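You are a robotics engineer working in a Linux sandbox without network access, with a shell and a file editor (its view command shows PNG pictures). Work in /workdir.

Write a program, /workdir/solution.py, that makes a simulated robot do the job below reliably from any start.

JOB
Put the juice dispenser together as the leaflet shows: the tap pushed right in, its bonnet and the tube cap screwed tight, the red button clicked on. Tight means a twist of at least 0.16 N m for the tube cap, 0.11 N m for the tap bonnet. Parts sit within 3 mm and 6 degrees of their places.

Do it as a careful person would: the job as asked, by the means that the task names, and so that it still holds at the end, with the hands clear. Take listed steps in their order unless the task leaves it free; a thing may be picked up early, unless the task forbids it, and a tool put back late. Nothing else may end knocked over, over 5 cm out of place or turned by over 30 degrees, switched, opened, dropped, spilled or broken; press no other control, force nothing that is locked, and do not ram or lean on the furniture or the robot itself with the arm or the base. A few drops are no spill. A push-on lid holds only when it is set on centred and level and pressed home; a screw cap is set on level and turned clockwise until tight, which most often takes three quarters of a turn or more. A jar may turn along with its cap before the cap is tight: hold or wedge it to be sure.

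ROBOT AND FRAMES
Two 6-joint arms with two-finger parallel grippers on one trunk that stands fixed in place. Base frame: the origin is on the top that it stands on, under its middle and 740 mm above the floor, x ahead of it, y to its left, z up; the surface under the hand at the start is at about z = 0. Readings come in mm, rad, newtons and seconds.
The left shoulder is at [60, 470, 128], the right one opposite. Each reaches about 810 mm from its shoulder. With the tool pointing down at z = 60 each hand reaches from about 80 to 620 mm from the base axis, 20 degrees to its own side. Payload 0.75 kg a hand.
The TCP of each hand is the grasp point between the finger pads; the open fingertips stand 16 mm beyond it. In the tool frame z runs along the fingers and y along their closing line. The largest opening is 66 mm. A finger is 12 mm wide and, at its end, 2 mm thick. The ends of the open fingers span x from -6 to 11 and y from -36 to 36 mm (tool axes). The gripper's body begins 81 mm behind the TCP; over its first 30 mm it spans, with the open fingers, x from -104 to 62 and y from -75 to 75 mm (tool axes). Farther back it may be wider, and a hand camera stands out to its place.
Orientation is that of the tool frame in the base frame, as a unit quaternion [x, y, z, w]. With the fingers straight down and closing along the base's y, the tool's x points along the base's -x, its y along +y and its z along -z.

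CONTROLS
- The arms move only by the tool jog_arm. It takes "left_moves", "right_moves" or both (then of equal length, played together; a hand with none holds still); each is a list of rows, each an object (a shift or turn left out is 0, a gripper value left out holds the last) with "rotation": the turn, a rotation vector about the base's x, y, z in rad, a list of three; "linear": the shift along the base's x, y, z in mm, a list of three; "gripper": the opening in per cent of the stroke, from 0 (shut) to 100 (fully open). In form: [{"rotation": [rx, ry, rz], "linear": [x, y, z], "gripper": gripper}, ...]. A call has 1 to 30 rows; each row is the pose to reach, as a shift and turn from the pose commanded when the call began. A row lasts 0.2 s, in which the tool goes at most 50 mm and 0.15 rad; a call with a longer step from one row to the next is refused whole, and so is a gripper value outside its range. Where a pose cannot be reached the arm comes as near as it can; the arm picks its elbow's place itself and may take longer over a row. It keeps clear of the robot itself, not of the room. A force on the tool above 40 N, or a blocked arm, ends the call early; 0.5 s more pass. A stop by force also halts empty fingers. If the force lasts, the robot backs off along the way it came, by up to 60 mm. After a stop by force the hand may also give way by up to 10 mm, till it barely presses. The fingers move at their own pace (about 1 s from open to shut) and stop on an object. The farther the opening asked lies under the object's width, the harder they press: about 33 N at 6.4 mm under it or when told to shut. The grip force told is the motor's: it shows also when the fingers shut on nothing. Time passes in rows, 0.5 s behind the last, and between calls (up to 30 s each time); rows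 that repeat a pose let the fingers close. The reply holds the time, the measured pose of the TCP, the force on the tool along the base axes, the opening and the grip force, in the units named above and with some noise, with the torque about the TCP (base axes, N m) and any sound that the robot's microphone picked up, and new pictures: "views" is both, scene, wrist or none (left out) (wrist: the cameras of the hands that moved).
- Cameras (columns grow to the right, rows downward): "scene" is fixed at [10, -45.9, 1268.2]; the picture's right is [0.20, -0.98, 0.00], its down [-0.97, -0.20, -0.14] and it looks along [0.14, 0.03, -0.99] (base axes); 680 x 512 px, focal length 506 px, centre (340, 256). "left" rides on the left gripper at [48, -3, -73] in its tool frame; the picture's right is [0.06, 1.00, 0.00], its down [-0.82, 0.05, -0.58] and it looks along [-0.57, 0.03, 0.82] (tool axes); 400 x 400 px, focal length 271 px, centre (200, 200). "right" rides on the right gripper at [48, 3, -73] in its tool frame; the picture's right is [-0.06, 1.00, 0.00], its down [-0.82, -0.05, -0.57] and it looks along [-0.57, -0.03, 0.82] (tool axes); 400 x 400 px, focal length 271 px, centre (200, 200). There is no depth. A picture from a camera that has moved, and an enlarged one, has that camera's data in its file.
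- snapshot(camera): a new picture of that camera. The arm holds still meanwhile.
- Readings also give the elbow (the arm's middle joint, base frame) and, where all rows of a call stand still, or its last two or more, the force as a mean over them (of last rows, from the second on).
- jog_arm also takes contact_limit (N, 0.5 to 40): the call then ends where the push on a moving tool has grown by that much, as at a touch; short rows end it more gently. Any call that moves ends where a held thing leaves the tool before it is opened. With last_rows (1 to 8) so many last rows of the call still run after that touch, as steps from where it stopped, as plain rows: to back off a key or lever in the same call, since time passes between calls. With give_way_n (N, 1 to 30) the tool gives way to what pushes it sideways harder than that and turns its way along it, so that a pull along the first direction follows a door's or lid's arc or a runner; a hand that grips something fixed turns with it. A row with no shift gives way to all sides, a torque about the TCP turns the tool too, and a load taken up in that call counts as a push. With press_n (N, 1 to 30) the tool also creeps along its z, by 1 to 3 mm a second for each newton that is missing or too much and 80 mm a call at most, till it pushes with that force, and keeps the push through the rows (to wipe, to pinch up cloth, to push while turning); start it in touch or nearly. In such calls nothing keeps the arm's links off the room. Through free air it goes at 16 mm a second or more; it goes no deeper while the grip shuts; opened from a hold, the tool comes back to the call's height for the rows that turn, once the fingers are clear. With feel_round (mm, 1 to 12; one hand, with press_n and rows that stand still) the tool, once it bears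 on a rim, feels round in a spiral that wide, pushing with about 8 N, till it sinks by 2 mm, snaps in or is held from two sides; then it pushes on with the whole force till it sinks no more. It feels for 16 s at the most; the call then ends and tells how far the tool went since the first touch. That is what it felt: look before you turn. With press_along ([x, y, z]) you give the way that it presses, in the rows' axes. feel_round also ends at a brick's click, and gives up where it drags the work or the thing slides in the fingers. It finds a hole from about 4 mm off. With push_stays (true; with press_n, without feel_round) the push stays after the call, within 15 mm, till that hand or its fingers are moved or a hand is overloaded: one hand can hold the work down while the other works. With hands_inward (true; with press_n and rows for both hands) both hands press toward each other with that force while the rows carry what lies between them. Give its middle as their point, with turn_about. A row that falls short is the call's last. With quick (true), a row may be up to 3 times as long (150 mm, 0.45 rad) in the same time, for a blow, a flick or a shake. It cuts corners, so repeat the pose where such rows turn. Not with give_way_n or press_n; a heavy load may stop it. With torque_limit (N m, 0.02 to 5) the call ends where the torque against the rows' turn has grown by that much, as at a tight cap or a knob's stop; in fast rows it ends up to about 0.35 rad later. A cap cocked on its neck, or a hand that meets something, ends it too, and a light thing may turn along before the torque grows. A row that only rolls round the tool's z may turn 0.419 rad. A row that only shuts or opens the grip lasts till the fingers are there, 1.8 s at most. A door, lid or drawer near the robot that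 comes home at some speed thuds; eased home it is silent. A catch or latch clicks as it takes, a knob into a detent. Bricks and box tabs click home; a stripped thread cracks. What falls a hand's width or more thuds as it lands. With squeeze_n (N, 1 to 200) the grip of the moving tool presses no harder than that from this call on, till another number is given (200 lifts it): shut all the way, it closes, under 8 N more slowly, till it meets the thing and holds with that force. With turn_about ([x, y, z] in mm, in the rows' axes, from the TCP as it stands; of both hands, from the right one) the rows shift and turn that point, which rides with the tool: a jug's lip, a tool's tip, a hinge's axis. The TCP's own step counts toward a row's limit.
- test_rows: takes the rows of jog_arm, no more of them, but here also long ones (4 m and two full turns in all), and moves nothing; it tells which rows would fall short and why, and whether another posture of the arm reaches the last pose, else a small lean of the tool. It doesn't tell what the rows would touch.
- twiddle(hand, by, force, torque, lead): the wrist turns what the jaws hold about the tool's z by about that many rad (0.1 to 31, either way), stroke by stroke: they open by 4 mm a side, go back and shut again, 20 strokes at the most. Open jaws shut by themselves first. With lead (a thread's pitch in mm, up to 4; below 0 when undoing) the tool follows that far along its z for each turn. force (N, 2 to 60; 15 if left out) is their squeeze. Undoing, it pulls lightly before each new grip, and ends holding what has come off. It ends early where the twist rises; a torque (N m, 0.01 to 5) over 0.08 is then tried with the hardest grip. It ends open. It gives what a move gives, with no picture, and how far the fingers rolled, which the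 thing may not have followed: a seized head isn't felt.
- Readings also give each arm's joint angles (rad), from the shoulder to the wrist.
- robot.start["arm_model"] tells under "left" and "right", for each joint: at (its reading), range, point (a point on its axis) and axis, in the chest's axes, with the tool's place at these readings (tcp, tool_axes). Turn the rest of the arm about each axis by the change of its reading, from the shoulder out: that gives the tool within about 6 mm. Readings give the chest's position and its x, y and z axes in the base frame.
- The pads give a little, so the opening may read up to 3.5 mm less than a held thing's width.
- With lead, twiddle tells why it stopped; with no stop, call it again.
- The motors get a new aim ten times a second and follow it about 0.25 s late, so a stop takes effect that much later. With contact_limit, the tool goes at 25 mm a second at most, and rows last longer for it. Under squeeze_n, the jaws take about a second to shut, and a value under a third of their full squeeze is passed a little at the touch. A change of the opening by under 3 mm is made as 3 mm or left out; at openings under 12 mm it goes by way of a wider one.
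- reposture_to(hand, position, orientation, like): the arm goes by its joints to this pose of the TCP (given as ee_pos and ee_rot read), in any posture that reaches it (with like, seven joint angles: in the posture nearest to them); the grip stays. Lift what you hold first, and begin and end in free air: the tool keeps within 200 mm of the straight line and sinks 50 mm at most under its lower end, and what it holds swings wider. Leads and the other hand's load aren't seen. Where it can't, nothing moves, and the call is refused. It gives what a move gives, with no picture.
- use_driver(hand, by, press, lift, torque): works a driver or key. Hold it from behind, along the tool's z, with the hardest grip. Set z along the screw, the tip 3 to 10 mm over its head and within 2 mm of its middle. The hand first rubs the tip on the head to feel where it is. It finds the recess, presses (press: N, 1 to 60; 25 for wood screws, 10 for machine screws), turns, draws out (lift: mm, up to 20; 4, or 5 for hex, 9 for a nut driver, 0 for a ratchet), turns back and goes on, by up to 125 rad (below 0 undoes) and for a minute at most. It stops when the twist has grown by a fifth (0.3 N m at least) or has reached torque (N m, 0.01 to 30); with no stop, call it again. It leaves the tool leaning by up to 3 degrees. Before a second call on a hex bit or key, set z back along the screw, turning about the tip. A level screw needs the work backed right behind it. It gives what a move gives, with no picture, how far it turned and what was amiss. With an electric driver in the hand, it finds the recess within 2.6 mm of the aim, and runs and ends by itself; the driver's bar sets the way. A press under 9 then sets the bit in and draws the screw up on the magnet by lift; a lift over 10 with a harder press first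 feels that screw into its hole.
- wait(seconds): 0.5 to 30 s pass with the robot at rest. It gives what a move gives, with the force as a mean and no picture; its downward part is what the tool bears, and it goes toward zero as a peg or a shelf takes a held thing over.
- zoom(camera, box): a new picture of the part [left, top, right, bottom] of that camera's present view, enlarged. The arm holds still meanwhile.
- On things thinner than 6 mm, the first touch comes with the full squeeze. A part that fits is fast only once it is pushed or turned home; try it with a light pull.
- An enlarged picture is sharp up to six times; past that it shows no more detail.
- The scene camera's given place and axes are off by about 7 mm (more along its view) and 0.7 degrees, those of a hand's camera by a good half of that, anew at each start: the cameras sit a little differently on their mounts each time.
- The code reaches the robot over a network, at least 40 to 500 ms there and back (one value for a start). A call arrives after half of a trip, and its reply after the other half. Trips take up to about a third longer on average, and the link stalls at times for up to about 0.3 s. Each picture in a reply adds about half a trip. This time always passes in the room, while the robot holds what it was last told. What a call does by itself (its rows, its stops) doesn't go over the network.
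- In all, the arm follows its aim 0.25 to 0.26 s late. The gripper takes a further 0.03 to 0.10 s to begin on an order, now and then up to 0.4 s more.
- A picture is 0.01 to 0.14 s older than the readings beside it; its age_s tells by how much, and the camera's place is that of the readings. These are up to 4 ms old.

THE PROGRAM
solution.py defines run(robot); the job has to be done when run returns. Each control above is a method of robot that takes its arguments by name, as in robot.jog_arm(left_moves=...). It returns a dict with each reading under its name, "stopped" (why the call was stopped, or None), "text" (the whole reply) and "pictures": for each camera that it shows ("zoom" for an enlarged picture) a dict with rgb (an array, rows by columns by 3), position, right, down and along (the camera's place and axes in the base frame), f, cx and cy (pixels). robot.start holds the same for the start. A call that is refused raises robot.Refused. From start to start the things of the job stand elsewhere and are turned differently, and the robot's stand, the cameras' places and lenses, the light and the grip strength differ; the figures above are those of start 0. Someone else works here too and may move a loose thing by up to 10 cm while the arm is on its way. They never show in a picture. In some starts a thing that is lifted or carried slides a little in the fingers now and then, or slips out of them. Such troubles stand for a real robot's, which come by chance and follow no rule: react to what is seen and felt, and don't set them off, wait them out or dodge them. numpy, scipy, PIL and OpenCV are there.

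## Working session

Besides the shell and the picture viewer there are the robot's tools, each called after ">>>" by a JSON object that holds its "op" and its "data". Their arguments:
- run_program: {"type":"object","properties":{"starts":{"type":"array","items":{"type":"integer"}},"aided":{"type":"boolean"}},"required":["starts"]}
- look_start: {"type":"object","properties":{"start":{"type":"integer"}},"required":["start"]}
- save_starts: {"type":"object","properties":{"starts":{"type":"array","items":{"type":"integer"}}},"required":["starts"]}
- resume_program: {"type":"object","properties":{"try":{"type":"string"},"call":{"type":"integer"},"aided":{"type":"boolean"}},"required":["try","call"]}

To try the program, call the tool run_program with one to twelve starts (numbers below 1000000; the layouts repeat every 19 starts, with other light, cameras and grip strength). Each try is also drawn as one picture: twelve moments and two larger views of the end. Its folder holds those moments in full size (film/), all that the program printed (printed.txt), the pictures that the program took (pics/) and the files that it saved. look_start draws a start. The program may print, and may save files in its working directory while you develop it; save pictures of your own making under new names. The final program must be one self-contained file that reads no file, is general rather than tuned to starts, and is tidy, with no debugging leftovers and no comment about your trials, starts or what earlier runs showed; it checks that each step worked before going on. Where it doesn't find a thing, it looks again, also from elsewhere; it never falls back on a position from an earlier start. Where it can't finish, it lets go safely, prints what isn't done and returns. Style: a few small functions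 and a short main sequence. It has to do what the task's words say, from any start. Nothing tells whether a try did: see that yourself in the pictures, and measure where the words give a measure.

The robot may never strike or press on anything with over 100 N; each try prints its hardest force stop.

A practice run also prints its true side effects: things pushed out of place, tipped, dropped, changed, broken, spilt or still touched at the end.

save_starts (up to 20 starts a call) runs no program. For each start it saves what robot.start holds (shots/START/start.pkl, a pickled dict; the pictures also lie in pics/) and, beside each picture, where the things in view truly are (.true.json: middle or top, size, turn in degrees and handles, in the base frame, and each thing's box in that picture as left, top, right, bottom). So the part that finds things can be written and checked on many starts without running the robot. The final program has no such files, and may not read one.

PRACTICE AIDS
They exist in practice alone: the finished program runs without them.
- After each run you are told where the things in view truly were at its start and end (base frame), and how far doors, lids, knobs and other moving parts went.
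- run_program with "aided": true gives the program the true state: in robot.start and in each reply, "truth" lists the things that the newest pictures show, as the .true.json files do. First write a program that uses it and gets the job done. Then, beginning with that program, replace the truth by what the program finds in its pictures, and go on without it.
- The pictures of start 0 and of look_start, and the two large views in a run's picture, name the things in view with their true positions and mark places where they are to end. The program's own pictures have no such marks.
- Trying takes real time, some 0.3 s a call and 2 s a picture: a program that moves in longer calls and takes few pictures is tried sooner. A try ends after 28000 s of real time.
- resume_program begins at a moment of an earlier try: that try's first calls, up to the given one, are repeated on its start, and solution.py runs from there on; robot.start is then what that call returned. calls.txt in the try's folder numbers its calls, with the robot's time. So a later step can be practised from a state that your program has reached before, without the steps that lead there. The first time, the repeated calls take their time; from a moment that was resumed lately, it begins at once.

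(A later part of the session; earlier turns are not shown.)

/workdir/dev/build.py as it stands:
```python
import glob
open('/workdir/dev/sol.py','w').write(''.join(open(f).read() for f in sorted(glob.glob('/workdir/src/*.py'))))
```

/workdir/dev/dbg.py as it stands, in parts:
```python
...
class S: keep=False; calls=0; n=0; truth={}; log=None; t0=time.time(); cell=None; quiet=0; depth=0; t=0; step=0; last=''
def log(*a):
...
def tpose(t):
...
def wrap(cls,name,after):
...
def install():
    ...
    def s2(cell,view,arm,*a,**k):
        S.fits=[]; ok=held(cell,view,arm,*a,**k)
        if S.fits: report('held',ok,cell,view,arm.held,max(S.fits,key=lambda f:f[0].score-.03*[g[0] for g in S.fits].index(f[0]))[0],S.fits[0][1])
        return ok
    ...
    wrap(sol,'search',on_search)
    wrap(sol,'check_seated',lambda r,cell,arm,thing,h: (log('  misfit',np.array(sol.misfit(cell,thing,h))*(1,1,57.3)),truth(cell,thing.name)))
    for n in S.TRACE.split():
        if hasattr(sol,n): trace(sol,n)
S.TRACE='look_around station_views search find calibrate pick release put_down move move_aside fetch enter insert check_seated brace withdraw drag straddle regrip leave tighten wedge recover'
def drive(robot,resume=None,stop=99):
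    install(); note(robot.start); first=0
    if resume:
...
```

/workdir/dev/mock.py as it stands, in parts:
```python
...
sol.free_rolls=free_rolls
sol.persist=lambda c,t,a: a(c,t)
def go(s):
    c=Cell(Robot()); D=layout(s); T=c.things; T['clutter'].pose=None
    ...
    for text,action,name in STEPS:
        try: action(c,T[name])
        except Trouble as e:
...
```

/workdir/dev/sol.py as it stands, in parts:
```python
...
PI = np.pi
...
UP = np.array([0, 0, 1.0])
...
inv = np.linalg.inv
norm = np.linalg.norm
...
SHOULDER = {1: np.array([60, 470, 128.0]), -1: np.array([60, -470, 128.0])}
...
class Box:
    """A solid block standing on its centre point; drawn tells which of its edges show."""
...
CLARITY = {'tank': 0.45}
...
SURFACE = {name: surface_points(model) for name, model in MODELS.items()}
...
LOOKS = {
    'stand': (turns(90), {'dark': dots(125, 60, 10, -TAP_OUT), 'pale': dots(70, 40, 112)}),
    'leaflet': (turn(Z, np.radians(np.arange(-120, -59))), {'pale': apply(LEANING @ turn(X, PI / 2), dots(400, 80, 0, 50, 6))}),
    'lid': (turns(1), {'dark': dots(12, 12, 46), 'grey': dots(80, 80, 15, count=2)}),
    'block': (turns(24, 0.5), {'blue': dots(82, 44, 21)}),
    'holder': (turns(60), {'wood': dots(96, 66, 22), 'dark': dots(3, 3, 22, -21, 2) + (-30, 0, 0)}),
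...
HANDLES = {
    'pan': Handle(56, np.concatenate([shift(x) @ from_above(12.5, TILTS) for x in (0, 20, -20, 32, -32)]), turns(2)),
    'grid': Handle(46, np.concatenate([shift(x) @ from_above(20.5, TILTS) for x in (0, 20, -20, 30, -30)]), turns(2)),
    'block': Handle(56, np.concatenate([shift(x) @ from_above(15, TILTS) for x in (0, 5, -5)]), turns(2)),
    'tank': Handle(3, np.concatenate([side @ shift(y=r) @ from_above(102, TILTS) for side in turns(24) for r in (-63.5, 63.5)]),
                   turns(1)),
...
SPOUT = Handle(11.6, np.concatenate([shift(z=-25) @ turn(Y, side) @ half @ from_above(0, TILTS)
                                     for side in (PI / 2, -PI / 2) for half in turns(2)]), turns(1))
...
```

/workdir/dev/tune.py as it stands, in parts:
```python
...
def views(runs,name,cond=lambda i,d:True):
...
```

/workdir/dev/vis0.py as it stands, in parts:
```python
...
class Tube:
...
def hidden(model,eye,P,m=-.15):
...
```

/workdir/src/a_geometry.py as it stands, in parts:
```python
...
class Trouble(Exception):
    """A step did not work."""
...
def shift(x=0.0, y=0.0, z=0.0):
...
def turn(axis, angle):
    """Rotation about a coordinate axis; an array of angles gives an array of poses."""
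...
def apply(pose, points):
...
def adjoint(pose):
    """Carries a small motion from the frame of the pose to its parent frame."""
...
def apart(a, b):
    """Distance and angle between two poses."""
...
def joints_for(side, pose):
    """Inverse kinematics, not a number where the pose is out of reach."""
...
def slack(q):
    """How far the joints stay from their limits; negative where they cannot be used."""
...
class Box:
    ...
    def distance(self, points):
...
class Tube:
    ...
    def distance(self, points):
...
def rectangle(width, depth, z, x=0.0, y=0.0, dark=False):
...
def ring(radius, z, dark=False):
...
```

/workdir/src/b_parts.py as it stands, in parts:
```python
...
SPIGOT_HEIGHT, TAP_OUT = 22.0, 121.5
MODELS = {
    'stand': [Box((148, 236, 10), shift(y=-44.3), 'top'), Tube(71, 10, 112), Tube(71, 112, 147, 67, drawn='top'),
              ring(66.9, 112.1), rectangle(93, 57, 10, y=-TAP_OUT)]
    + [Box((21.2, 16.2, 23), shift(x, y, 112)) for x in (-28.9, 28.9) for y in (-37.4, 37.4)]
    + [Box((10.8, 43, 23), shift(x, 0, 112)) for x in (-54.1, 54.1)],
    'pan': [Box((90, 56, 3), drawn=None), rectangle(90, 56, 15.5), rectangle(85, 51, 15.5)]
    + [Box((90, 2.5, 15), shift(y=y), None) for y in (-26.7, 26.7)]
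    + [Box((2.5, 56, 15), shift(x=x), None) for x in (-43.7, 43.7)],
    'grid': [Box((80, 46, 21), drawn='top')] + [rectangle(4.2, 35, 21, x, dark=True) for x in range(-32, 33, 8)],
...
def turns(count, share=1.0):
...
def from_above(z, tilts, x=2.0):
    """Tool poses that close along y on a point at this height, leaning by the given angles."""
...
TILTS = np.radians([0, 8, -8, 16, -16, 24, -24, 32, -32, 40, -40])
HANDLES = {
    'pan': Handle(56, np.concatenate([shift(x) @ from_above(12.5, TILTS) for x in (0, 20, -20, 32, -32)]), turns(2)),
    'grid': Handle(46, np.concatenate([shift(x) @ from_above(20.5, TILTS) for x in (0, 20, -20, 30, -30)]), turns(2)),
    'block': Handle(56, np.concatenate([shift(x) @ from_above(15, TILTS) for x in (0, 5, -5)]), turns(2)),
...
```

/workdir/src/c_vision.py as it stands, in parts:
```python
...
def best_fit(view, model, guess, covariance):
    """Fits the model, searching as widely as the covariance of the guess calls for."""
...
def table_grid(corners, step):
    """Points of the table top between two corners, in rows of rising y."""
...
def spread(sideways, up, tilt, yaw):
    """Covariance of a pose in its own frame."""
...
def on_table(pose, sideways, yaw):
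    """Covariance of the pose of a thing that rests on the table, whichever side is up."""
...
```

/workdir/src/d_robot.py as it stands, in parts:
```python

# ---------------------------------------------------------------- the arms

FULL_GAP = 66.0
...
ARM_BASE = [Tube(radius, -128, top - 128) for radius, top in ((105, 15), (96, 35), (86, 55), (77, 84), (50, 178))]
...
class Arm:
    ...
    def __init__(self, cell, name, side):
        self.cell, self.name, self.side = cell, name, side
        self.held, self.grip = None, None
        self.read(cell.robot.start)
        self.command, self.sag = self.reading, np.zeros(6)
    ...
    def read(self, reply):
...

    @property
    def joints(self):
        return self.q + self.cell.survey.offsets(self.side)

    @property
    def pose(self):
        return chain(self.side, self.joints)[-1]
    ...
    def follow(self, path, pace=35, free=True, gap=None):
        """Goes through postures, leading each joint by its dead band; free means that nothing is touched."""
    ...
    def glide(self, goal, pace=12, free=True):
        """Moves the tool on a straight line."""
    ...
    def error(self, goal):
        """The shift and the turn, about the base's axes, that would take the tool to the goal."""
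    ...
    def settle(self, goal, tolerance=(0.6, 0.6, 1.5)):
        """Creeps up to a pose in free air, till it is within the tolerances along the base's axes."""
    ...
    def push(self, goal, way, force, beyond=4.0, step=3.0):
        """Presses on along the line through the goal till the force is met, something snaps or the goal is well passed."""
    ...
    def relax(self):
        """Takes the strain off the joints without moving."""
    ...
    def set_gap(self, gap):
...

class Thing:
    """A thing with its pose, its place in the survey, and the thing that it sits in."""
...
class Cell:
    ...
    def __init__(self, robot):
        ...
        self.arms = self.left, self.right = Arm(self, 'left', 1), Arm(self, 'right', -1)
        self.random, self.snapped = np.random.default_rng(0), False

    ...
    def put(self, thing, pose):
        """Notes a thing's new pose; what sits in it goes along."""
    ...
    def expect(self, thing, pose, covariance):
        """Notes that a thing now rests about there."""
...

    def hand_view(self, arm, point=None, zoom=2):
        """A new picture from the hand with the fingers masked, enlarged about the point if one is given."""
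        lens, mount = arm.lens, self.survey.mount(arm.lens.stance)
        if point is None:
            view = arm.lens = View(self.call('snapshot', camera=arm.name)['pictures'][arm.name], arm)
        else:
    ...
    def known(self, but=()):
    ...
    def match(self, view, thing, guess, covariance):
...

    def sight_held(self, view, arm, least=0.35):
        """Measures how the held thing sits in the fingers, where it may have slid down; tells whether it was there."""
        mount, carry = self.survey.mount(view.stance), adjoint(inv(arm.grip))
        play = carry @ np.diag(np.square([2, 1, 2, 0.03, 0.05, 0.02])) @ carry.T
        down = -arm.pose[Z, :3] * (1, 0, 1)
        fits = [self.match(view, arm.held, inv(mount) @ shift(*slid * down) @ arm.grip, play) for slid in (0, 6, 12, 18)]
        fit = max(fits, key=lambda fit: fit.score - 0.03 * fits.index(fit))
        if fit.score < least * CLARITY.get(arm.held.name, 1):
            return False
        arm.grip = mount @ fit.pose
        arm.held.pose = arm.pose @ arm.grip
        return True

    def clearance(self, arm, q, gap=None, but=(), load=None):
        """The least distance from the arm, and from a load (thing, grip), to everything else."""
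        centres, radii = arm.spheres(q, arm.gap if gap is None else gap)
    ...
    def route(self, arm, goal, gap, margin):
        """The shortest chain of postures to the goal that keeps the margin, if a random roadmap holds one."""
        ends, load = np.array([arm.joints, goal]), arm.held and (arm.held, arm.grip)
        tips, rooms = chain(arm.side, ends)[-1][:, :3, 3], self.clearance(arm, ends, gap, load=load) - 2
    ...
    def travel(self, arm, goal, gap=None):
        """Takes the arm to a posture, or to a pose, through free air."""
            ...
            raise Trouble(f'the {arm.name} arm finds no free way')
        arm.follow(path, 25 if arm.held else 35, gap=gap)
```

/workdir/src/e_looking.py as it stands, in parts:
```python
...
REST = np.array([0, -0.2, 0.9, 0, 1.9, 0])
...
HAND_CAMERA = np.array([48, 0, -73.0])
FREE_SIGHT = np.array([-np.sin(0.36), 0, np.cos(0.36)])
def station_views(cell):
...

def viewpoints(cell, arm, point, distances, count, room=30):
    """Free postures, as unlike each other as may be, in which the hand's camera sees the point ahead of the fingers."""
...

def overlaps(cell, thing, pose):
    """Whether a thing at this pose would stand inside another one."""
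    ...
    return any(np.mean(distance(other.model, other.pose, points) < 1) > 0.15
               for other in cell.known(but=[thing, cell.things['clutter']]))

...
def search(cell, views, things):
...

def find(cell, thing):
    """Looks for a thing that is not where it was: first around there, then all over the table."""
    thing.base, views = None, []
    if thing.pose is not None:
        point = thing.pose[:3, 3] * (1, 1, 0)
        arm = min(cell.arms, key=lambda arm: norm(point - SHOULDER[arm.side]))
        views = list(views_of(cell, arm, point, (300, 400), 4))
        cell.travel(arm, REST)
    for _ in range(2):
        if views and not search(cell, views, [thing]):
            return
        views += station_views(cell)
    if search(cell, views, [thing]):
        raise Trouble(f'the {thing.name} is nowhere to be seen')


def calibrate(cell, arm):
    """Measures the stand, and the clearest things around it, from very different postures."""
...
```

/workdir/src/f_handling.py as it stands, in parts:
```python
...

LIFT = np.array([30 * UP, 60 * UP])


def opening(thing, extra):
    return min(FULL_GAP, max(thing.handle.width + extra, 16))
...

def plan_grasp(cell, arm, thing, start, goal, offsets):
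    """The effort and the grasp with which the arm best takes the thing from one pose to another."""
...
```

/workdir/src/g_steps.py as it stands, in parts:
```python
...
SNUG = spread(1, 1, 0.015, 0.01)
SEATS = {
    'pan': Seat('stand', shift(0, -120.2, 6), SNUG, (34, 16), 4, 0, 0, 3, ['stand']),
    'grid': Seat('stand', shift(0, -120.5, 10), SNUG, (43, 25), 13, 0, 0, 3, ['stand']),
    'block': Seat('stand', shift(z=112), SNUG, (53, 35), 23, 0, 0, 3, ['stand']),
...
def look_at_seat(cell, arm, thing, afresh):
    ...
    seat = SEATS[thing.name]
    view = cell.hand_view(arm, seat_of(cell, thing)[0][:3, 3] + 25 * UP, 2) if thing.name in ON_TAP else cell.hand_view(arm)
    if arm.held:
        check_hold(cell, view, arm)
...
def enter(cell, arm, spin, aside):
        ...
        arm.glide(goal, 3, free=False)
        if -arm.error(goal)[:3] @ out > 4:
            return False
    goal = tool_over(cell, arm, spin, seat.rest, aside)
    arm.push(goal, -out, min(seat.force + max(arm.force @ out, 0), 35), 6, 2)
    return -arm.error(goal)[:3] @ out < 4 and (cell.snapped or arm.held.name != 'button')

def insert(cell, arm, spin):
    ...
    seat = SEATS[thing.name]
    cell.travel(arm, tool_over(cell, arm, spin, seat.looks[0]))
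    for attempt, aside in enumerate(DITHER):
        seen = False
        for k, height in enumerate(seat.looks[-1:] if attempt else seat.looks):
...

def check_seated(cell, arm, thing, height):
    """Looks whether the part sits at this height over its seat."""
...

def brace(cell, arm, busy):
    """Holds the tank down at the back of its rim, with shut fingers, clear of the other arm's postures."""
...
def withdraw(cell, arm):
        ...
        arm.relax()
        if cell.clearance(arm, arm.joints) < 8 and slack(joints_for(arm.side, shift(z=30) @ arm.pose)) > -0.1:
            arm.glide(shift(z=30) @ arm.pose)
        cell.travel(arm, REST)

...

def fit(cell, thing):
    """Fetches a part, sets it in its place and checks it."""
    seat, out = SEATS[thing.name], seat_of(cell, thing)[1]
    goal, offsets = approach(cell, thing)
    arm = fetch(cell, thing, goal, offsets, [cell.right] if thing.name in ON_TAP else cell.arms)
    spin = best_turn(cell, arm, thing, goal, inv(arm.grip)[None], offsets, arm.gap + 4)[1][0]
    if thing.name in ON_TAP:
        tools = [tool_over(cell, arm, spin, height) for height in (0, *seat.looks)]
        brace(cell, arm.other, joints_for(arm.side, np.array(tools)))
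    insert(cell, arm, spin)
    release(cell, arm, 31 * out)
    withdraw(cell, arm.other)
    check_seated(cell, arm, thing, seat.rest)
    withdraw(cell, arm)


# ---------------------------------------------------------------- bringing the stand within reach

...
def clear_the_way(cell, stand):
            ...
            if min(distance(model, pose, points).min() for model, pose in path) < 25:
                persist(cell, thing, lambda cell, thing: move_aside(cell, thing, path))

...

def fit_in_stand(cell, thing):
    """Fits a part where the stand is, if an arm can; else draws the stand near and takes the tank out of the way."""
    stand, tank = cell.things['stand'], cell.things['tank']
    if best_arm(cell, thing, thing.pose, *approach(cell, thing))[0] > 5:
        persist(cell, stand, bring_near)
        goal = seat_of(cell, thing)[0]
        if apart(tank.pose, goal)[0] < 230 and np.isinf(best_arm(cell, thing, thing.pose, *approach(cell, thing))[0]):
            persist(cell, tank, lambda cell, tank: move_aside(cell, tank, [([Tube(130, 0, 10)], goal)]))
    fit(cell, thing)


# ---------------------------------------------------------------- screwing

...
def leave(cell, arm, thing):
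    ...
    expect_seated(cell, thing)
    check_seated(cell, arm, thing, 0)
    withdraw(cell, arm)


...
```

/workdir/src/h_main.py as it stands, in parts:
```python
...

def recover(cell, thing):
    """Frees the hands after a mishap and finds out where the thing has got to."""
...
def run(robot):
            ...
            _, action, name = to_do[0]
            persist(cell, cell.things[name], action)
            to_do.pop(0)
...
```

```bash
cd /workdir/src; python3 - <<'E'
p='b_parts.py'; s=open(p).read()
s=s.replace('''[Box((148, 236, 10), shift(y=-44.3), 'top'), Tube(71, 10, 112), Tube(71, 112, 147, 67, drawn='top'),
              ring(66.9, 112.1), rectangle(93, 57, 10, y=-TAP_OUT)]''','''[Box((147.5, 235.7, 11.2), shift(y=-44.3), 'top'), Tube(71, 11.2, 112), Tube(71, 112, 147, 67, drawn='top'),
              ring(66.9, 112.3), rectangle(93, 59.1, 11.2, y=-122.1, dark=True)]''')
s=s.replace('''[Box((90, 56, 3), drawn=None), rectangle(90, 56, 15.5), rectangle(85, 51, 15.5)]
    + [Box((90, 2.5, 15), shift(y=y), None) for y in (-26.7, 26.7)]
    + [Box((2.5, 56, 15), shift(x=x), None) for x in (-43.7, 43.7)],''','''[Box((90, 56, 1), drawn=None), rectangle(90.4, 55.7, 15.5), rectangle(84.9, 51.2, 15.5), rectangle(81.1, 45.9, 2)]
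    + [Box((90, 2, 14), shift(y=y), None) for y in (-26.7, 26.7)]
    + [Box((2, 56, 14), shift(x=x), None) for x in (-43.7, 43.7)],''')
open(p,'w').write(s)
E
cd ../dev; python3 build.py; cat > t20.py <<'E'
from tune import *
for name in 'pan','grid':
  prev={}
  for v,d in views(['067*'],name,lambda i,d:d['held'] and i<32):
    g=prev.setdefault(d['id'][0],d['guess']); down=-d['camera'][2,:3]
    out=[]
    for sl,k in((0,.35),(0,1),(6,1),(12,1),(18,1)):
        f=best_fit(v,MODELS[name],shift(*sl*down)@g,d['cov']*k*k+(k<1)*np.diag([0,0,0,0,.05,0])**2); out.append('%.2f %s'%(f.score,vec(inv(g)@f.pose) if sl==0 else vec(inv(g)@f.pose)[2:3]))
    print(d['id'],*out)
print()
for v,d in views(['067*'],'pan',lambda i,d:not d['held'] and 19<i<25):
    out=[]
    for cov in d['cov'],spread(4,5,.07,.04):
        f=best_fit(v,MODELS['pan'],d['guess'],cov); out.append('%.2f %s'%(f.score,vec(inv(tpose(d['truth']))@d['camera']@f.pose)))
    print(d['id'],*out)
E
python3 t20.py
```

```text
('067_start16', 14) 0.54 [-0.9 -0.2  0.9  0.3 -2.  -0.2] 0.59 [-0.  -0.1  0.4  2.3 -1.5 -0.2] 0.45 [-7.5] 0.50 [-11.3] 0.43 [-17.4]
('067_start16', 15) 0.69 [ 0.4  0.5  0.2  0.1  0.  -0.1] 0.74 [ 0.5  0.4  0.6 -0.3  0.1  0. ] 0.57 [-8.4] 0.57 [-11.4] 0.46 [-18.1]
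('067_start16', 17) 0.67 [ 0.4  0.4  0.2  0.  -0.  -0.1] 0.75 [ 0.5  0.4  0.7 -0.4  0.1 -0. ] 0.53 [-8.4] 0.55 [-11.4] 0.47 [-18.2]
('067_start3', 18) 0.64 [ 2.1  0.7 -1.7  0.6 -3.9 -0.6] 0.78 [-0.   0.7 -1.3  3.1 -2.6 -0.7] 0.60 [-4.9] 0.58 [-12.1] 0.46 [-16.9]
('067_start3', 19) 0.55 [-0.6  0.2  0.3 -0.6 -5.  -0.2] 0.52 [ 1.   0.4 -0.5 -2.2 -4.8 -0.2] 0.46 [-6.9] 0.45 [-13.2] 0.43 [-18.7]
('067_start3', 21) 0.60 [ 0.9  0.4 -0.9 -0.3 -7.  -0.5] 0.58 [ 1.   0.7 -3.   2.8 -9.6 -1. ] 0.49 [-6.8] 0.42 [-10.8] 0.45 [-17.1]
('067_start4', 14) 0.65 [-0.2 -0.5  0.2 -0.1 -0.3 -0. ] 0.77 [-1.  -0.6  0.3 -0.3 -0.6 -0.2] 0.59 [-4.] 0.57 [-10.2] 0.45 [-19.7]
('067_start4', 15) 0.71 [-0.9 -0.6  0.6  0.  -0.6 -0.2] 0.72 [-1.  -0.6  0.5  0.4 -0.6 -0.3] 0.58 [-4.] 0.51 [-12.8] 0.42 [-20.2]
('067_start4', 17) 0.70 [-0.9 -0.6  0.6  0.  -0.7 -0.2] 0.70 [-0.9 -0.5  0.5  0.4 -0.7 -0.3] 0.57 [-4.] 0.66 [-11.4] 0.53 [-16.6]
('067_start9', 14) 0.70 [ 0.8 -0.6  0.9 -0.5  0.6  0.6] 0.73 [-0.4 -0.5  0.1 -1.   1.3  1. ] 0.61 [-7.5] 0.61 [-11.1] 0.52 [-18.]
('067_start9', 15) 0.61 [-1.1 -0.9 -0.9 -0.3  1.5 -0.2] 0.63 [-0.9 -1.   0.6 -0.6  1.7  0.7] 0.47 [-6.7] 0.54 [-12.7] 0.52 [-17.9]
('067_start9', 17) 0.64 [-1.1 -0.9 -0.9 -0.3  1.4 -0.2] 0.65 [-1.  -1.2  0.1 -0.4  2.   0.4] 0.48 [-6.3] 0.52 [-12.9] 0.51 [-17.9]
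('067_start3', 27) 0.62 [ 0.7 -0.4  0.1 -0.1 -1.1 -1. ] 0.70 [-7.4 -0.1 -0.5  0.3 -0.4 -1.2] 0.52 [-1.6] 0.21 [-11.2] 0.31 [-11.8]
('067_start3', 28) 0.62 [ 0.7 -0.4  0.1 -0.2 -1.  -1. ] 0.70 [-7.4 -0.1 -0.5  0.3 -0.3 -1.2] 0.51 [-1.7] 0.21 [-11.9] 0.27 [-17.8]
('067_start3', 29) 0.66 [ 0.5 -0.4  0.  -0.1 -0.5 -1. ] 0.73 [-7.5 -0.  -0.4  0.6 -0.2 -1.1] 0.53 [-1.6] 0.22 [-12.] 0.26 [-18.4]
('067_start4', 23) 0.60 [ 0.8  0.2  0.2  0.1 -0.5 -0.1] 0.66 [ 1.   0.2 -0.2  0.1 -0.6 -0.2] 0.52 [-2.1] 0.30 [-7.5] 0.25 [-10.3]
('067_start4', 24) 0.53 [ 0.7  0.6  0.2  0.4 -0.1  0. ] 0.57 [ 1.  -0.3 -0.3 -0.1 -0.6 -0.2] 0.50 [-2.6] 0.27 [-6.9] 0.25 [-17.]
('067_start4', 26) 0.58 [ 0.6 -0.4  0.3 -0.2  0.1 -0.3] 0.56 [ 1.4 -0.5  0.7 -0.4 -1.5 -0.6] 0.53 [-2.4] 0.25 [-8.1] 0.30 [-10.4]

('067_start16', 20) 0.60 [  0.6   0.5 -13.5   1.7  -0.4 180. ] 0.61 [  0.7   0.4 -13.7   1.9   0.  180. ]
('067_start16', 22) 0.70 [   3.     6.    -6.5   -3.     2.7 -179. ] 0.81 [  3.1   4.8  -4.3   0.4  -1.4 179.9]
('067_start3', 24) 0.60 [ 1.2  2.3  0.4 -0.1 -1.1  0.1] 0.63 [ 1.   2.2 -0.  -0.2 -1.1  0.2]
('067_start4', 20) 0.69 [-3.  -2.  -2.9 -0.5  0.3  0. ] 0.69 [-3.  -2.  -3.2 -0.8  0.2 -0. ]
('067_start9', 20) 0.72 [ -0.7   2.1 -13.8   0.    1.5   0.2] 0.67 [  0.9   2.1 -13.6   0.1   1.1   0.3]
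('067_start9', 22) 0.67 [ 2.3  9.5 -7.7  2.9  1.4  0.9] 0.76 [-0.1  7.7 -5.2  1.6 -0.2 -0.1]
```

```bash
cd /workdir/src; python3 - <<'E'
def edit(p,*pairs):
    s=open(p).read()
    for a,b in zip(pairs[::2],pairs[1::2]):
        assert s.count(a)==1,(p,a,s.count(a)); s=s.replace(a,b)
    open(p,'w').write(s)
def swap(p,start,end,new):
    s=open(p).read(); a=s.index(start); b=s.index(end,a+1) if end else len(s); open(p,'w').write(s[:a]+new+s[b:])
open('/workdir/dev/ed.py','w').write('''import os; os.chdir('/workdir/src')
def edit(p,*pairs):
    s=open(p).read()
    for a,b in zip(pairs[::2],pairs[1::2]):
        assert s.count(a)==1,(p,a,s.count(a)); s=s.replace(a,b)
    open(p,'w').write(s)
def swap(p,start,end,new):
    s=open(p).read(); a=s.index(start); b=s.index(end,a+1) if end else len(s); open(p,'w').write(s[:a]+new+s[b:])
''')
swap('d_robot.py','    def sight_held(','    def clearance(','''    def sight_held(self, view, arm, least=0.35):
        """Measures how the held thing sits in the fingers, where it may have slid down; tells whether it was there."""
        mount, carry = self.survey.mount(view.stance), adjoint(inv(arm.grip) @ shift(z=10))
        play = carry @ np.diag(np.square([1, 0.7, 1, 0.008, 0.05, 0.015])) @ carry.T
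        down = -arm.pose[Z, :3] * (1, 0, 1)
        fits = {self.match(view, arm.held, inv(mount) @ shift(*slid * down) @ arm.grip, play * size ** 2): doubt
                for slid, size, doubt in SLIDES}
        fit = max(fits, key=lambda fit: fit.score - fits[fit] * CLARITY.get(arm.held.name, 1))
        if fit.score < least * CLARITY.get(arm.held.name, 1):
            return False
        arm.grip = mount @ fit.pose
        arm.held.pose = arm.pose @ arm.grip
        return True

''')
edit('d_robot.py','''class Thing:''','''# What may have become of a grip: how far the thing has slid, how much it has moved besides, and how unlikely that is.
SLIDES = (0, 0.05, 0), (0, 1, 0.03), (3, 2, 0.07), (8, 2, 0.09), (13, 2, 0.1), (18, 2, 0.11)


class Thing:''',
"        self.held, self.grip = None, None\n","        self.held, self.grip, self.way_out = None, None, UP\n",
"self.random, self.snapped = np.random.default_rng(0), False","self.random, self.snapped, self.focus = np.random.default_rng(0), False, None",
'''        arm.follow(path, 25 if arm.held else 35, gap=gap)
''','''        arm.way_out = UP
        arm.follow(path, 25 if arm.held else 35, gap=gap)
''')
swap('e_looking.py','def viewpoints(','def overlaps(','''def viewpoints(cell, arm, point, distances, count, room):
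    """Free postures, as unlike each other as may be, in which the hand's camera sees the point ahead of the fingers."""
    spin, lean, roll = cell.random.uniform((-PI, 0, -PI), (PI, 1.1, PI), (2000, 3)).T
    poses = turn(Z, spin) @ turn(Y, lean) @ turn(Z, roll) @ turn(Y, PI)
    sight = HAND_CAMERA + cell.random.uniform(*distances, (len(poses), 1)) * FREE_SIGHT
    poses[:, :3, 3] = point - np.einsum('nij,nj->ni', poses[:, :3, :3], sight)
    q, eyes = joints_for(arm.side, poses), (poses @ shift(*HAND_CAMERA))[:, :3, 3]
    ok = (poses[:, Z, :3] @ FREE_SIGHT < -0.7) & (slack(q) > 0.05) & (np.abs(q[:, 3]) < 1.3)
    for thing in cell.known(but=[cell.things['clutter']]):
        if distance(thing.model, thing.pose, point) > 0:
            ok &= ~hidden(thing.model, apply(inv(thing.pose), point), apply(inv(thing.pose), eyes))
    if ok.any():
        ok[ok] = cell.clearance(arm, q[ok], FULL_GAP) > room
    q, traits = q[ok], np.c_[q * (2, 2, 2, 1.5, 1.5, 0.6), eyes * 4 / distances[0]][ok]
    chosen = list(norm(q - arm.joints, axis=1).argsort()[:1])
    while 0 < len(chosen) < min(count, len(q)):
        chosen.append(norm(traits[:, None] - traits[chosen], axis=2).min(1).argmax())
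    return list(q[chosen])


def views_of(cell, arm, point, distances, count, room=25, zoom=1):
    """Takes pictures of a point from several sides, one after the other."""
    postures = viewpoints(cell, arm, point, distances, count, room)
    while postures:
        cell.travel(arm, postures.pop(int(norm(np.array(postures) - arm.joints, axis=1).argmin())), FULL_GAP)
        yield cell.hand_view(arm, point, zoom)


def inspect(cell, arm, things):
    """Measures things from three sides around the last of them; tells whether that one showed."""
    small, seen = EXTENT[things[-1].name] < 30, 0
    points = apply(things[-1].pose, SURFACE[things[-1].name])
    top = np.r_[points.mean(0)[:2], points[:, Z].max() + 1]
    for view in views_of(cell, arm, top, (190, 250), 3, zoom=2 if small and np.ptp(points[:, Z]) < 60 else 1):
        seen += [cell.sight(view, thing) for thing in things][-1]
    for thing in things:
        cell.put(thing, cell.survey.places[thing.place])
    return seen >= 2


def nearest_arm(cell, thing):
    return min(cell.arms, key=lambda arm: norm(thing.pose[:3, 3] - SHOULDER[arm.side]))


''')
swap('e_looking.py','def find(','def calibrate(','''def find(cell, thing):
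    """Looks for a thing that is not where it was, first around there and then all over the table."""
    thing.base, views, before = None, [], thing.pose
    if before is not None:
        arm = nearest_arm(cell, thing)
        views = list(views_of(cell, arm, before[:3, 3] * (1, 1, 0), (300, 400), 4))
        cell.travel(arm, REST)
    for _ in range(3):
        if views and not search(cell, views, [thing]):
            thing.pose, pose = before, thing.pose
            return cell.put(thing, pose)
        thing.pose = before
        views += station_views(cell)
    raise Trouble(f'the {thing.name} is nowhere to be seen')


''')
edit('e_looking.py','''               for other in cell.known(but=[thing, cell.things['clutter']]))''','''               for other in cell.known(but=[thing, cell.things['clutter']]) if not other.base)''')
edit('d_robot.py','''    def hand_view(self, arm, point=None, zoom=2):
        """A new picture from the hand with the fingers masked, enlarged about the point if one is given."""''','''    def hand_view(self, arm, point=None, zoom=1):
        """A new picture from the hand with the fingers masked, which may be enlarged about a point."""''',
"        if point is None:\n            view = arm.lens","        if zoom == 1:\n            view = arm.lens")
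swap('f_handling.py','def plan_grasp(',None,'''def plan_carry(cell, arm, thing, start, goal, offsets):
    """How the arm best takes the thing from one pose to another."""
    grasps = thing.handle.grasps
    take, firsts = best_turn(cell, arm, thing, start, grasps, LIFT, opening(thing, 22))
    bring, lasts = best_turn(cell, arm, thing, goal, grasps, offsets, opening(thing, 4))
    lean, slant = (np.arccos((-(start @ grasps)[:, Z, :3] @ way).clip(-1, 1)) for way in (UP, FREE_SIGHT))
    cost = take + bring + 2 * lean + slant + 0.01 * np.abs(grasps[:, X, 3])
    k = cost.argmin()
    return Plan(cost[k], arm, firsts[k] @ grasps[k], lasts[k] @ inv(firsts[k]))


def best_carry(cell, thing, start, goal, offsets, arms=None):
    return min((plan_carry(cell, arm, thing, start, goal, offsets) for arm in arms or cell.arms), key=lambda plan: plan.cost)


def spot(cell, arm, thing):
    """Measures a resting thing from where the hand is, allowing for its having shifted."""
    cell.focus = thing
    cell.expect(thing, thing.pose, on_table(thing.pose, 6, 0.12))
    if not cell.sight(cell.hand_view(arm), thing):
        raise Trouble(f'the {thing.name} is not where it was')


def check_hold(cell, view, arm):
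    if arm.gap < arm.held.handle.width - 6 or not cell.sight_held(view, arm):
        raise Trouble(f'the {arm.held.name} is not properly in the hand')


def pick(cell, arm, thing, grasp):
    """Closes in on the thing by sight, grips it and lifts it."""
    cell.travel(arm, shift(z=60) @ thing.pose @ grasp, opening(thing, 22))
    for height in 25, 0:
        spot(cell, arm, thing)
        arm.glide(shift(z=height + 5) @ thing.pose @ grasp)
        arm.settle(shift(z=height) @ thing.pose @ grasp, (1.5, 1.5, 3) if height else (0.8, 0.8, 1.0))
    grip = inv(arm.pose) @ thing.pose
    arm.set_gap(0)
    arm.held, arm.grip, thing.base = thing, grip, None
    arm.glide(shift(z=40) @ arm.pose)
    check_hold(cell, cell.hand_view(arm), arm)


def release(cell, arm, height):
    """Opens the fingers a little and draws them off."""
    thing = arm.held
    arm.relax()
    arm.held = None
    arm.set_gap(opening(thing, 10))
    cell.expect(thing, thing.pose, spread(2, 1.5, 0.02, 0.03))
    arm.glide(shift(*height * arm.way_out) @ arm.pose)


def put_down(cell, arm, pose):
    """Sets the held thing on the table."""
    thing = arm.held
    cell.travel(arm, shift(z=35) @ pose @ inv(arm.grip))
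    check_hold(cell, cell.hand_view(arm), arm)
    tool = pose @ inv(arm.grip)
    arm.glide(shift(z=8) @ tool, 6)
    arm.glide(shift(z=1) @ tool, 3, free=False)
    arm.push(tool, -UP, arm.force[Z] + 4, 5, 2)
    release(cell, arm, 50)
    cell.put(thing, pose)
    spot(cell, arm, thing)
    cell.travel(arm, REST)


def free_poses(cell, thing, remoteness, keep_off=()):
    """Poses in which the thing could rest on the table, at spots that are well clear and not remote."""
    spots = table_grid([(80, -400), (500, 401)], 20).reshape(-1, 3)
    obstacles = [(other.model, other.pose) for other in cell.known(but=[thing])] + list(keep_off)
    obstacles += [(ARM_BASE, shift(*shoulder)) for shoulder in SHOULDER.values()]
    room = np.min([distance(model, pose, spots + 5 * UP) for model, pose in obstacles], axis=0) - EXTENT[thing.name]
    cost = np.where(room > 35, remoteness(spots) - np.minimum(room, 90), np.inf)
    lying = LOOKS[thing.name][0] if thing.name in LOOKS else turns(1)
    lying = lying[lying[:, Z, :3] @ thing.pose[Z, :3] > min(0.5, (lying[:, Z, :3] @ thing.pose[Z, :3]).max() - 0.01)]
    for _ in range(6):
        if np.isfinite(cost.min()):
            spot = spots[cost.argmin()]
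            cost[norm(spots - spot, axis=1) < 45] = np.inf
            yield from shift(*spot) @ lying[::max(1, len(lying) // 9)]


def move(cell, thing, choices):
    """Takes a thing to the best of several places on the table, each given after the effort that it will cause later."""
    for thing.handle in [HANDLES[thing.name]] + [SPOUT] * (thing.name == 'tap'):
        least, best = np.inf, None
        for later, pose in sorted(choices, key=lambda choice: choice[0]):
            if later + 1 < least:
                plan = best_carry(cell, thing, thing.pose, pose, LIFT)
                if plan.cost + later < least:
                    least, best, goal = plan.cost + later, plan, pose @ plan.spin
        if best:
            pick(cell, best.arm, thing, best.grasp)
            return put_down(cell, best.arm, goal)
    raise Trouble(f'no arm can move the {thing.name} as needed')


def move_aside(cell, thing, keep_off):
    """Takes a loose thing to a free spot nearby that is clear of the given bodies."""
    poses = free_poses(cell, thing, lambda spots: norm(spots - thing.pose[:3, 3], axis=1), keep_off)
    move(cell, thing, [(apart(pose, thing.pose)[0] / 150, pose) for pose in poses])


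def lay_by(cell, arm):
    """Sets the held thing on a free spot in front of the arm."""
    thing, handy = arm.held, np.array([260, 240 * arm.side, 0])
    poses = np.array([pose @ spin for pose in free_poses(cell, thing, lambda spots: norm(spots - handy, axis=1))
                      for spin in thing.handle.turns])
    put_down(cell, arm, poses[effort(cell, arm, poses @ inv(arm.grip), LIFT, opening(thing, 10), [thing]).argmin()])


def fetch(cell, thing, goal, offsets, arms):
    """Picks the thing up with the arm that brings it to the goal best, after laying it within that arm's reach."""
    for _ in range(3):
        thing.handle = HANDLES[thing.name]
        plan = best_carry(cell, thing, thing.pose, goal, offsets, arms)
        if np.isfinite(plan.cost):
            pick(cell, plan.arm, thing, plan.grasp)
            return plan
        poses = free_poses(cell, thing, lambda spots: np.hypot(spots[:, X] - 140, np.abs(spots[:, Y]) + 300))
        move(cell, thing, [(best_carry(cell, thing, pose, goal, offsets, arms).cost, pose) for pose in poses])
    raise Trouble(f'no arm can bring the {thing.name} to its place')
''')
edit('f_handling.py','''LIFT = np.array([30 * UP, 60 * UP])
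''','''LIFT = np.array([30 * UP, 60 * UP])
# A way to carry a thing: its effort, the arm, the tool's pose on the thing, and the thing's turn at the goal.
Plan = namedtuple('Plan', 'cost arm grasp spin')
''')
edit('g_steps.py',
"Seat('stand', shift(0, -120.2, 6), SNUG, (34, 16), 4, 0, 0, 3, ['stand'])","Seat('stand', shift(0, -122.1, 6), SNUG, (36, 18), 6, 0, 0, 3, ['stand'])",
"Seat('stand', shift(0, -120.5, 10), SNUG, (43, 25), 13, 0, 0, 3, ['stand'])","Seat('stand', shift(0, -122.1, 10), SNUG, (43, 25), 13, 0, 0, 3, ['stand'])",
"    view = cell.hand_view(arm, seat_of(cell, thing)[0][:3, 3] + 25 * UP, 2) if thing.name in ON_TAP else cell.hand_view(arm)\n","    view = cell.hand_view(arm, seat_of(cell, thing)[0][:3, 3] + 25 * UP, 2 if thing.name in ON_TAP else 1)\n",
"        if -arm.error(goal)[:3] @ out > 4:\n","        if -arm.error(goal)[:3] @ out > 3.5:\n",
"    return -arm.error(goal)[:3] @ out < 4 and","    return -arm.error(goal)[:3] @ out < 3 and",
'''    cell.travel(arm, tool_over(cell, arm, spin, seat.looks[0]))
''','''    cell.travel(arm, tool_over(cell, arm, spin, seat.looks[0]))
    arm.way_out = seat_of(cell, thing)[1]
''',
'''        if cell.clearance(arm, arm.joints) < 8 and slack(joints_for(arm.side, shift(z=30) @ arm.pose)) > -0.1:
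            arm.glide(shift(z=30) @ arm.pose)
''','''        clear = shift(*30 * arm.way_out) @ arm.pose
        if cell.clearance(arm, arm.joints, load=arm.load) < 8 and slack(joints_for(arm.side, clear)) > -0.1:
            arm.glide(clear)
''',
"                persist(cell, thing, lambda cell, thing: move_aside(cell, thing, path))","                move_aside(cell, thing, path)")
edit('d_robot.py','''    @property
    def other(self):''','''    @property
    def load(self):
        return self.held and (self.held, self.grip)

    @property
    def other(self):''',"np.array([arm.joints, goal]), arm.held and (arm.held, arm.grip)","np.array([arm.joints, goal]), arm.load")
swap('g_steps.py','def check_seated(','def brace(','''def is_seated(cell, arm, thing, height):
    """Looks from several sides whether the part sits at this height over its seat."""
    seat = SEATS[thing.name]
    marks = [cell.things[name] for name in seat.marks if name != 'plunger']
    for mark in marks:
        if mark.name in SEATS:
            expect_seated(cell, mark)
    cell.expect(thing, thing.pose, seat.play + spread(2, 2.5, 0.05, 0.03))
    seen = inspect(cell, arm, marks + [thing])
    beside, above, askew = misfit(cell, thing, height)
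    thing.base = cell.things[seat.parent] if seen and beside < 3.5 and abs(above) < 2.5 and askew < 0.08 else None
    return bool(thing.base)


''')
swap('g_steps.py','def fit(','# ------','''def fit(cell, thing):
    """Fetches a part, sets it in its place and checks it."""
    seat = SEATS[thing.name]
    if misfit(cell, thing, 0)[0] < 5 and is_seated(cell, nearest_arm(cell, thing), thing, seat.rest):
        return
    _, arm, _, spin = fetch(cell, thing, *approach(cell, thing), [cell.right] if thing.name in ON_TAP else cell.arms)
    if thing.name in ON_TAP:
        tools = [tool_over(cell, arm, spin, height) for height in (0, *seat.looks)]
        brace(cell, arm.other, joints_for(arm.side, np.array(tools)))
    insert(cell, arm, spin)
    release(cell, arm, 31)
    withdraw(cell, arm.other)
    if not is_seated(cell, arm, thing, seat.rest):
        raise Trouble(f'the {thing.name} does not sit in its place')


''')
swap('g_steps.py','def fit_in_stand(','# ------','''def fit_in_stand(cell, thing):
    """Fits a part where the stand is, if an arm can; else draws the stand near and takes the tank out of the way."""
    stand, tank = cell.things['stand'], cell.things['tank']
    if misfit(cell, thing, 0)[0] > 30 and best_carry(cell, thing, thing.pose, *approach(cell, thing)).cost > 5:
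        bring_near(cell, stand)
        goal, offsets = approach(cell, thing)
        if apart(tank.pose, goal)[0] < 230 and np.isinf(best_carry(cell, thing, thing.pose, goal, offsets).cost):
            move_aside(cell, tank, [([Tube(130, 0, 10)], goal)])
    fit(cell, thing)


''')
edit('g_steps.py','''    check_seated(cell, arm, thing, 0)
    withdraw(cell, arm)
''','''    if not is_seated(cell, arm, thing, 0):
        raise Trouble(f'the {thing.name} is not right down')
''')
swap('h_main.py','def recover(','STEPS =','''def free_hands(cell):
    """Lays down what the hands still hold and parks the arms."""
    for arm in sorted(cell.arms, key=lambda arm: not arm.held):
        arm.relax()
        if not (arm.held and arm.gap > arm.held.handle.width - 6 and cell.sight_held(cell.hand_view(arm), arm, 0.2)):
            arm.held = None
            arm.set_gap(arm.gap + 12)
        withdraw(cell, arm)
    for arm in cell.arms:
        if arm.held:
            lay_by(cell, arm)


def recover(cell):
    """Frees the hands after a mishap and finds out where the thing last handled has got to."""
    free_hands(cell)
    thing = cell.focus
    cell.expect(thing, thing.pose, spread(4, 3, 0.06, 0.08))
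    if not inspect(cell, nearest_arm(cell, thing), [thing]):
        find(cell, thing)


def persist(cell, action, thing):
    """Does a step and parks the arms, starting over when it goes wrong."""
    cell.focus = thing
    for attempt in range(5):
        try:
            if attempt:
                recover(cell)
                park(cell)
            action(cell, thing)
            return park(cell)
        except Trouble as trouble:
            print(f'{thing.name}: {trouble}')
    raise Trouble(f'too much goes wrong with the {thing.name}')


def park(cell):
    for arm in cell.arms:
        withdraw(cell, arm)


''')
edit('h_main.py',"persist(cell, cell.things[name], action)","persist(cell, action, cell.things[name])")
E
cd ../dev; python3 build.py
python3 - <<'E'
import os
from ed import *
os.chdir('/workdir/dev')
edit('dbg.py',"wrap(sol,'check_seated',","wrap(sol,'is_seated',","insert check_seated brace","insert is_seated lay_by brace",
"max(S.fits,key=lambda f:f[0].score-.03*[g[0] for g in S.fits].index(f[0]))[0],S.fits[0][1])","max(zip(S.fits,sol.SLIDES),key=lambda f:f[0][0].score-f[1][2]*CLARITY.get(arm.held.name,1))[0][0],S.fits[0][1]); log('        ',[round(f[0].score,2) for f in S.fits])",
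"def drive(robot,resume=None,stop=99):\n    install();","""def drive(robot,resume=None,stop=99,patience=2):
    rec=sol.recover; S.troubles=0
    def recover(cell):
        S.troubles+=1
        if S.troubles>patience: raise Trouble('x')
        rec(cell)
    sol.recover=recover
    install();""")
edit('mock.py',"sol.persist=lambda c,t,a: a(c,t)\n","","try: action(c,T[name])","try: action(c,T[name]); park(c)")
E
timeout 250 python3 t16.py 4 | cut -c1-600
```

```text
4 16s grid:l lean 0 ->(220,220) tap:r lean 0 ->(140,-120) d d d !!!! fit the drip pan: no arm can move the pan as needed (line ['fit_in_stand', 'fit', 'fetch', 'move'])
```

```bash
cd /workdir/dev; python3 - <<'E'
from ed import *
edit('b_parts.py',"from_above(12.5, TILTS)","from_above(14.8, TILTS)","from_above(20.5, TILTS)","from_above(21.3, TILTS)")
E
python3 build.py; (timeout 250 python3 t16.py 4 9| cut -c1-600) & (timeout 250 python3 t16.py 3 16 | cut -c1-600); wait
cat > ../solution.py <<'E'
import sys; sys.path.insert(0,'/workdir/dev')
from dbg import *
def run(robot):
    S.keep=True; drive(robot)
E
```

```text
4 22s pan:l lean 32 q6 124 sl 0.33 | grid:l lean 32 q6 125 sl 0.38 | block:l lean 24 q6 138 sl 0.45 | tap:r lean 0 ->(140,-120) d d d | tank:l lean 16 q6 141 sl 0.43 | tap:l lean 32 q6 74 sl 0.24 | plunger:r lean 16 q6 -151 sl 0.31 | bonnet:r lean 16 q6 -150 sl 0.32 | rolls 120..31 | button:r lean 16 q6 -150 sl 0.32 | tube:r lean 40 q6 154 sl 0.25 | cap:r lean 32 q6 -147 sl 0.37 | rolls 160..-160 | rolls 120..31 !!!! square the tank up: the bonnet is not right down (line ['square_up', 'leave'])
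9 21s pan:l lean 32 q6 144 sl 0.29 | grid:l lean 32 q6 143 sl 0.34 | block:l lean 24 q6 147 sl 0.38 | d d | tank:l lean 16 q6 144 sl 0.43 | tap:l lean 32 q6 72 sl 0.28 | plunger:r lean 16 q6 151 sl 0.30 | bonnet:r lean 16 q6 -142 sl 0.47 | rolls 123..34 | button:r lean 16 q6 151 sl 0.31 | tube:r lean 40 q6 151 sl 0.31 | cap:r lean 32 q6 -139 sl 0.49 | rolls 160..-160 | rolls 123..34 !!!! square the tank up: the bonnet is not right down (line ['square_up', 'leave'])
3 20s pan:l lean 32 q6 118 sl 0.54 | grid:l lean 32 q6 119 sl 0.55 | block:l lean 0 q6 -20 sl 0.35 | d d | tank:l lean 0 q6 -14 sl 0.35 | tap:r lean 0 q6 121 sl 0.58 | plunger:r lean 32 q6 138 sl 0.41 | bonnet:r lean 32 q6 124 sl 0.51 | rolls -80..-160 | button:r lean 24 q6 143 sl 0.36 | tube:r lean 40 q6 0 sl 0.71 | cap:r lean 32 q6 -141 sl 0.46 | rolls 160..-160 | rolls -80..-160 !!!! square the tank up: the bonnet is not right down (line ['square_up', 'leave'])
16 25s pan:l lean 32 q6 119 sl 0.25 | grid:l lean 32 q6 121 sl 0.32 | block:l lean 8 q6 143 sl 0.45 | d d | tank:l lean 8 q6 -20 sl 0.51 | tap:r lean 0 ->(80,-140) tap:l lean 24 q6 76 sl 0.24 | plunger:r lean 16 q6 -145 sl 0.41 | bonnet:r lean 16 q6 -144 sl 0.43 | rolls 123..34 | button:r lean 24 q6 -140 sl 0.49 | tube:r lean 40 q6 -150 sl 0.33 | cap:r lean 32 q6 -147 sl 0.38 | rolls 160..-160 | rolls 123..34 !!!! square the tank up: the bonnet is not right down (line ['square_up', 'leave'])
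```

```bash
cd /workdir/dev; python3 - <<'E'
from ed import *
edit('e_looking.py',"if distance(thing.model, thing.pose, point) > 0:","if distance(thing.model, thing.pose, point) > 8:")
E
python3 build.py; (timeout 250 python3 t16.py 4 | cut -c300-600)
```

```text
16 q6 -150 sl 0.32 | tube:r lean 40 q6 154 sl 0.25 | cap:r lean 32 q6 -147 sl 0.37 | rolls 160..-160 | rolls 120..31 | lid:r lean 40 q6 -141 sl 0.41 |
```

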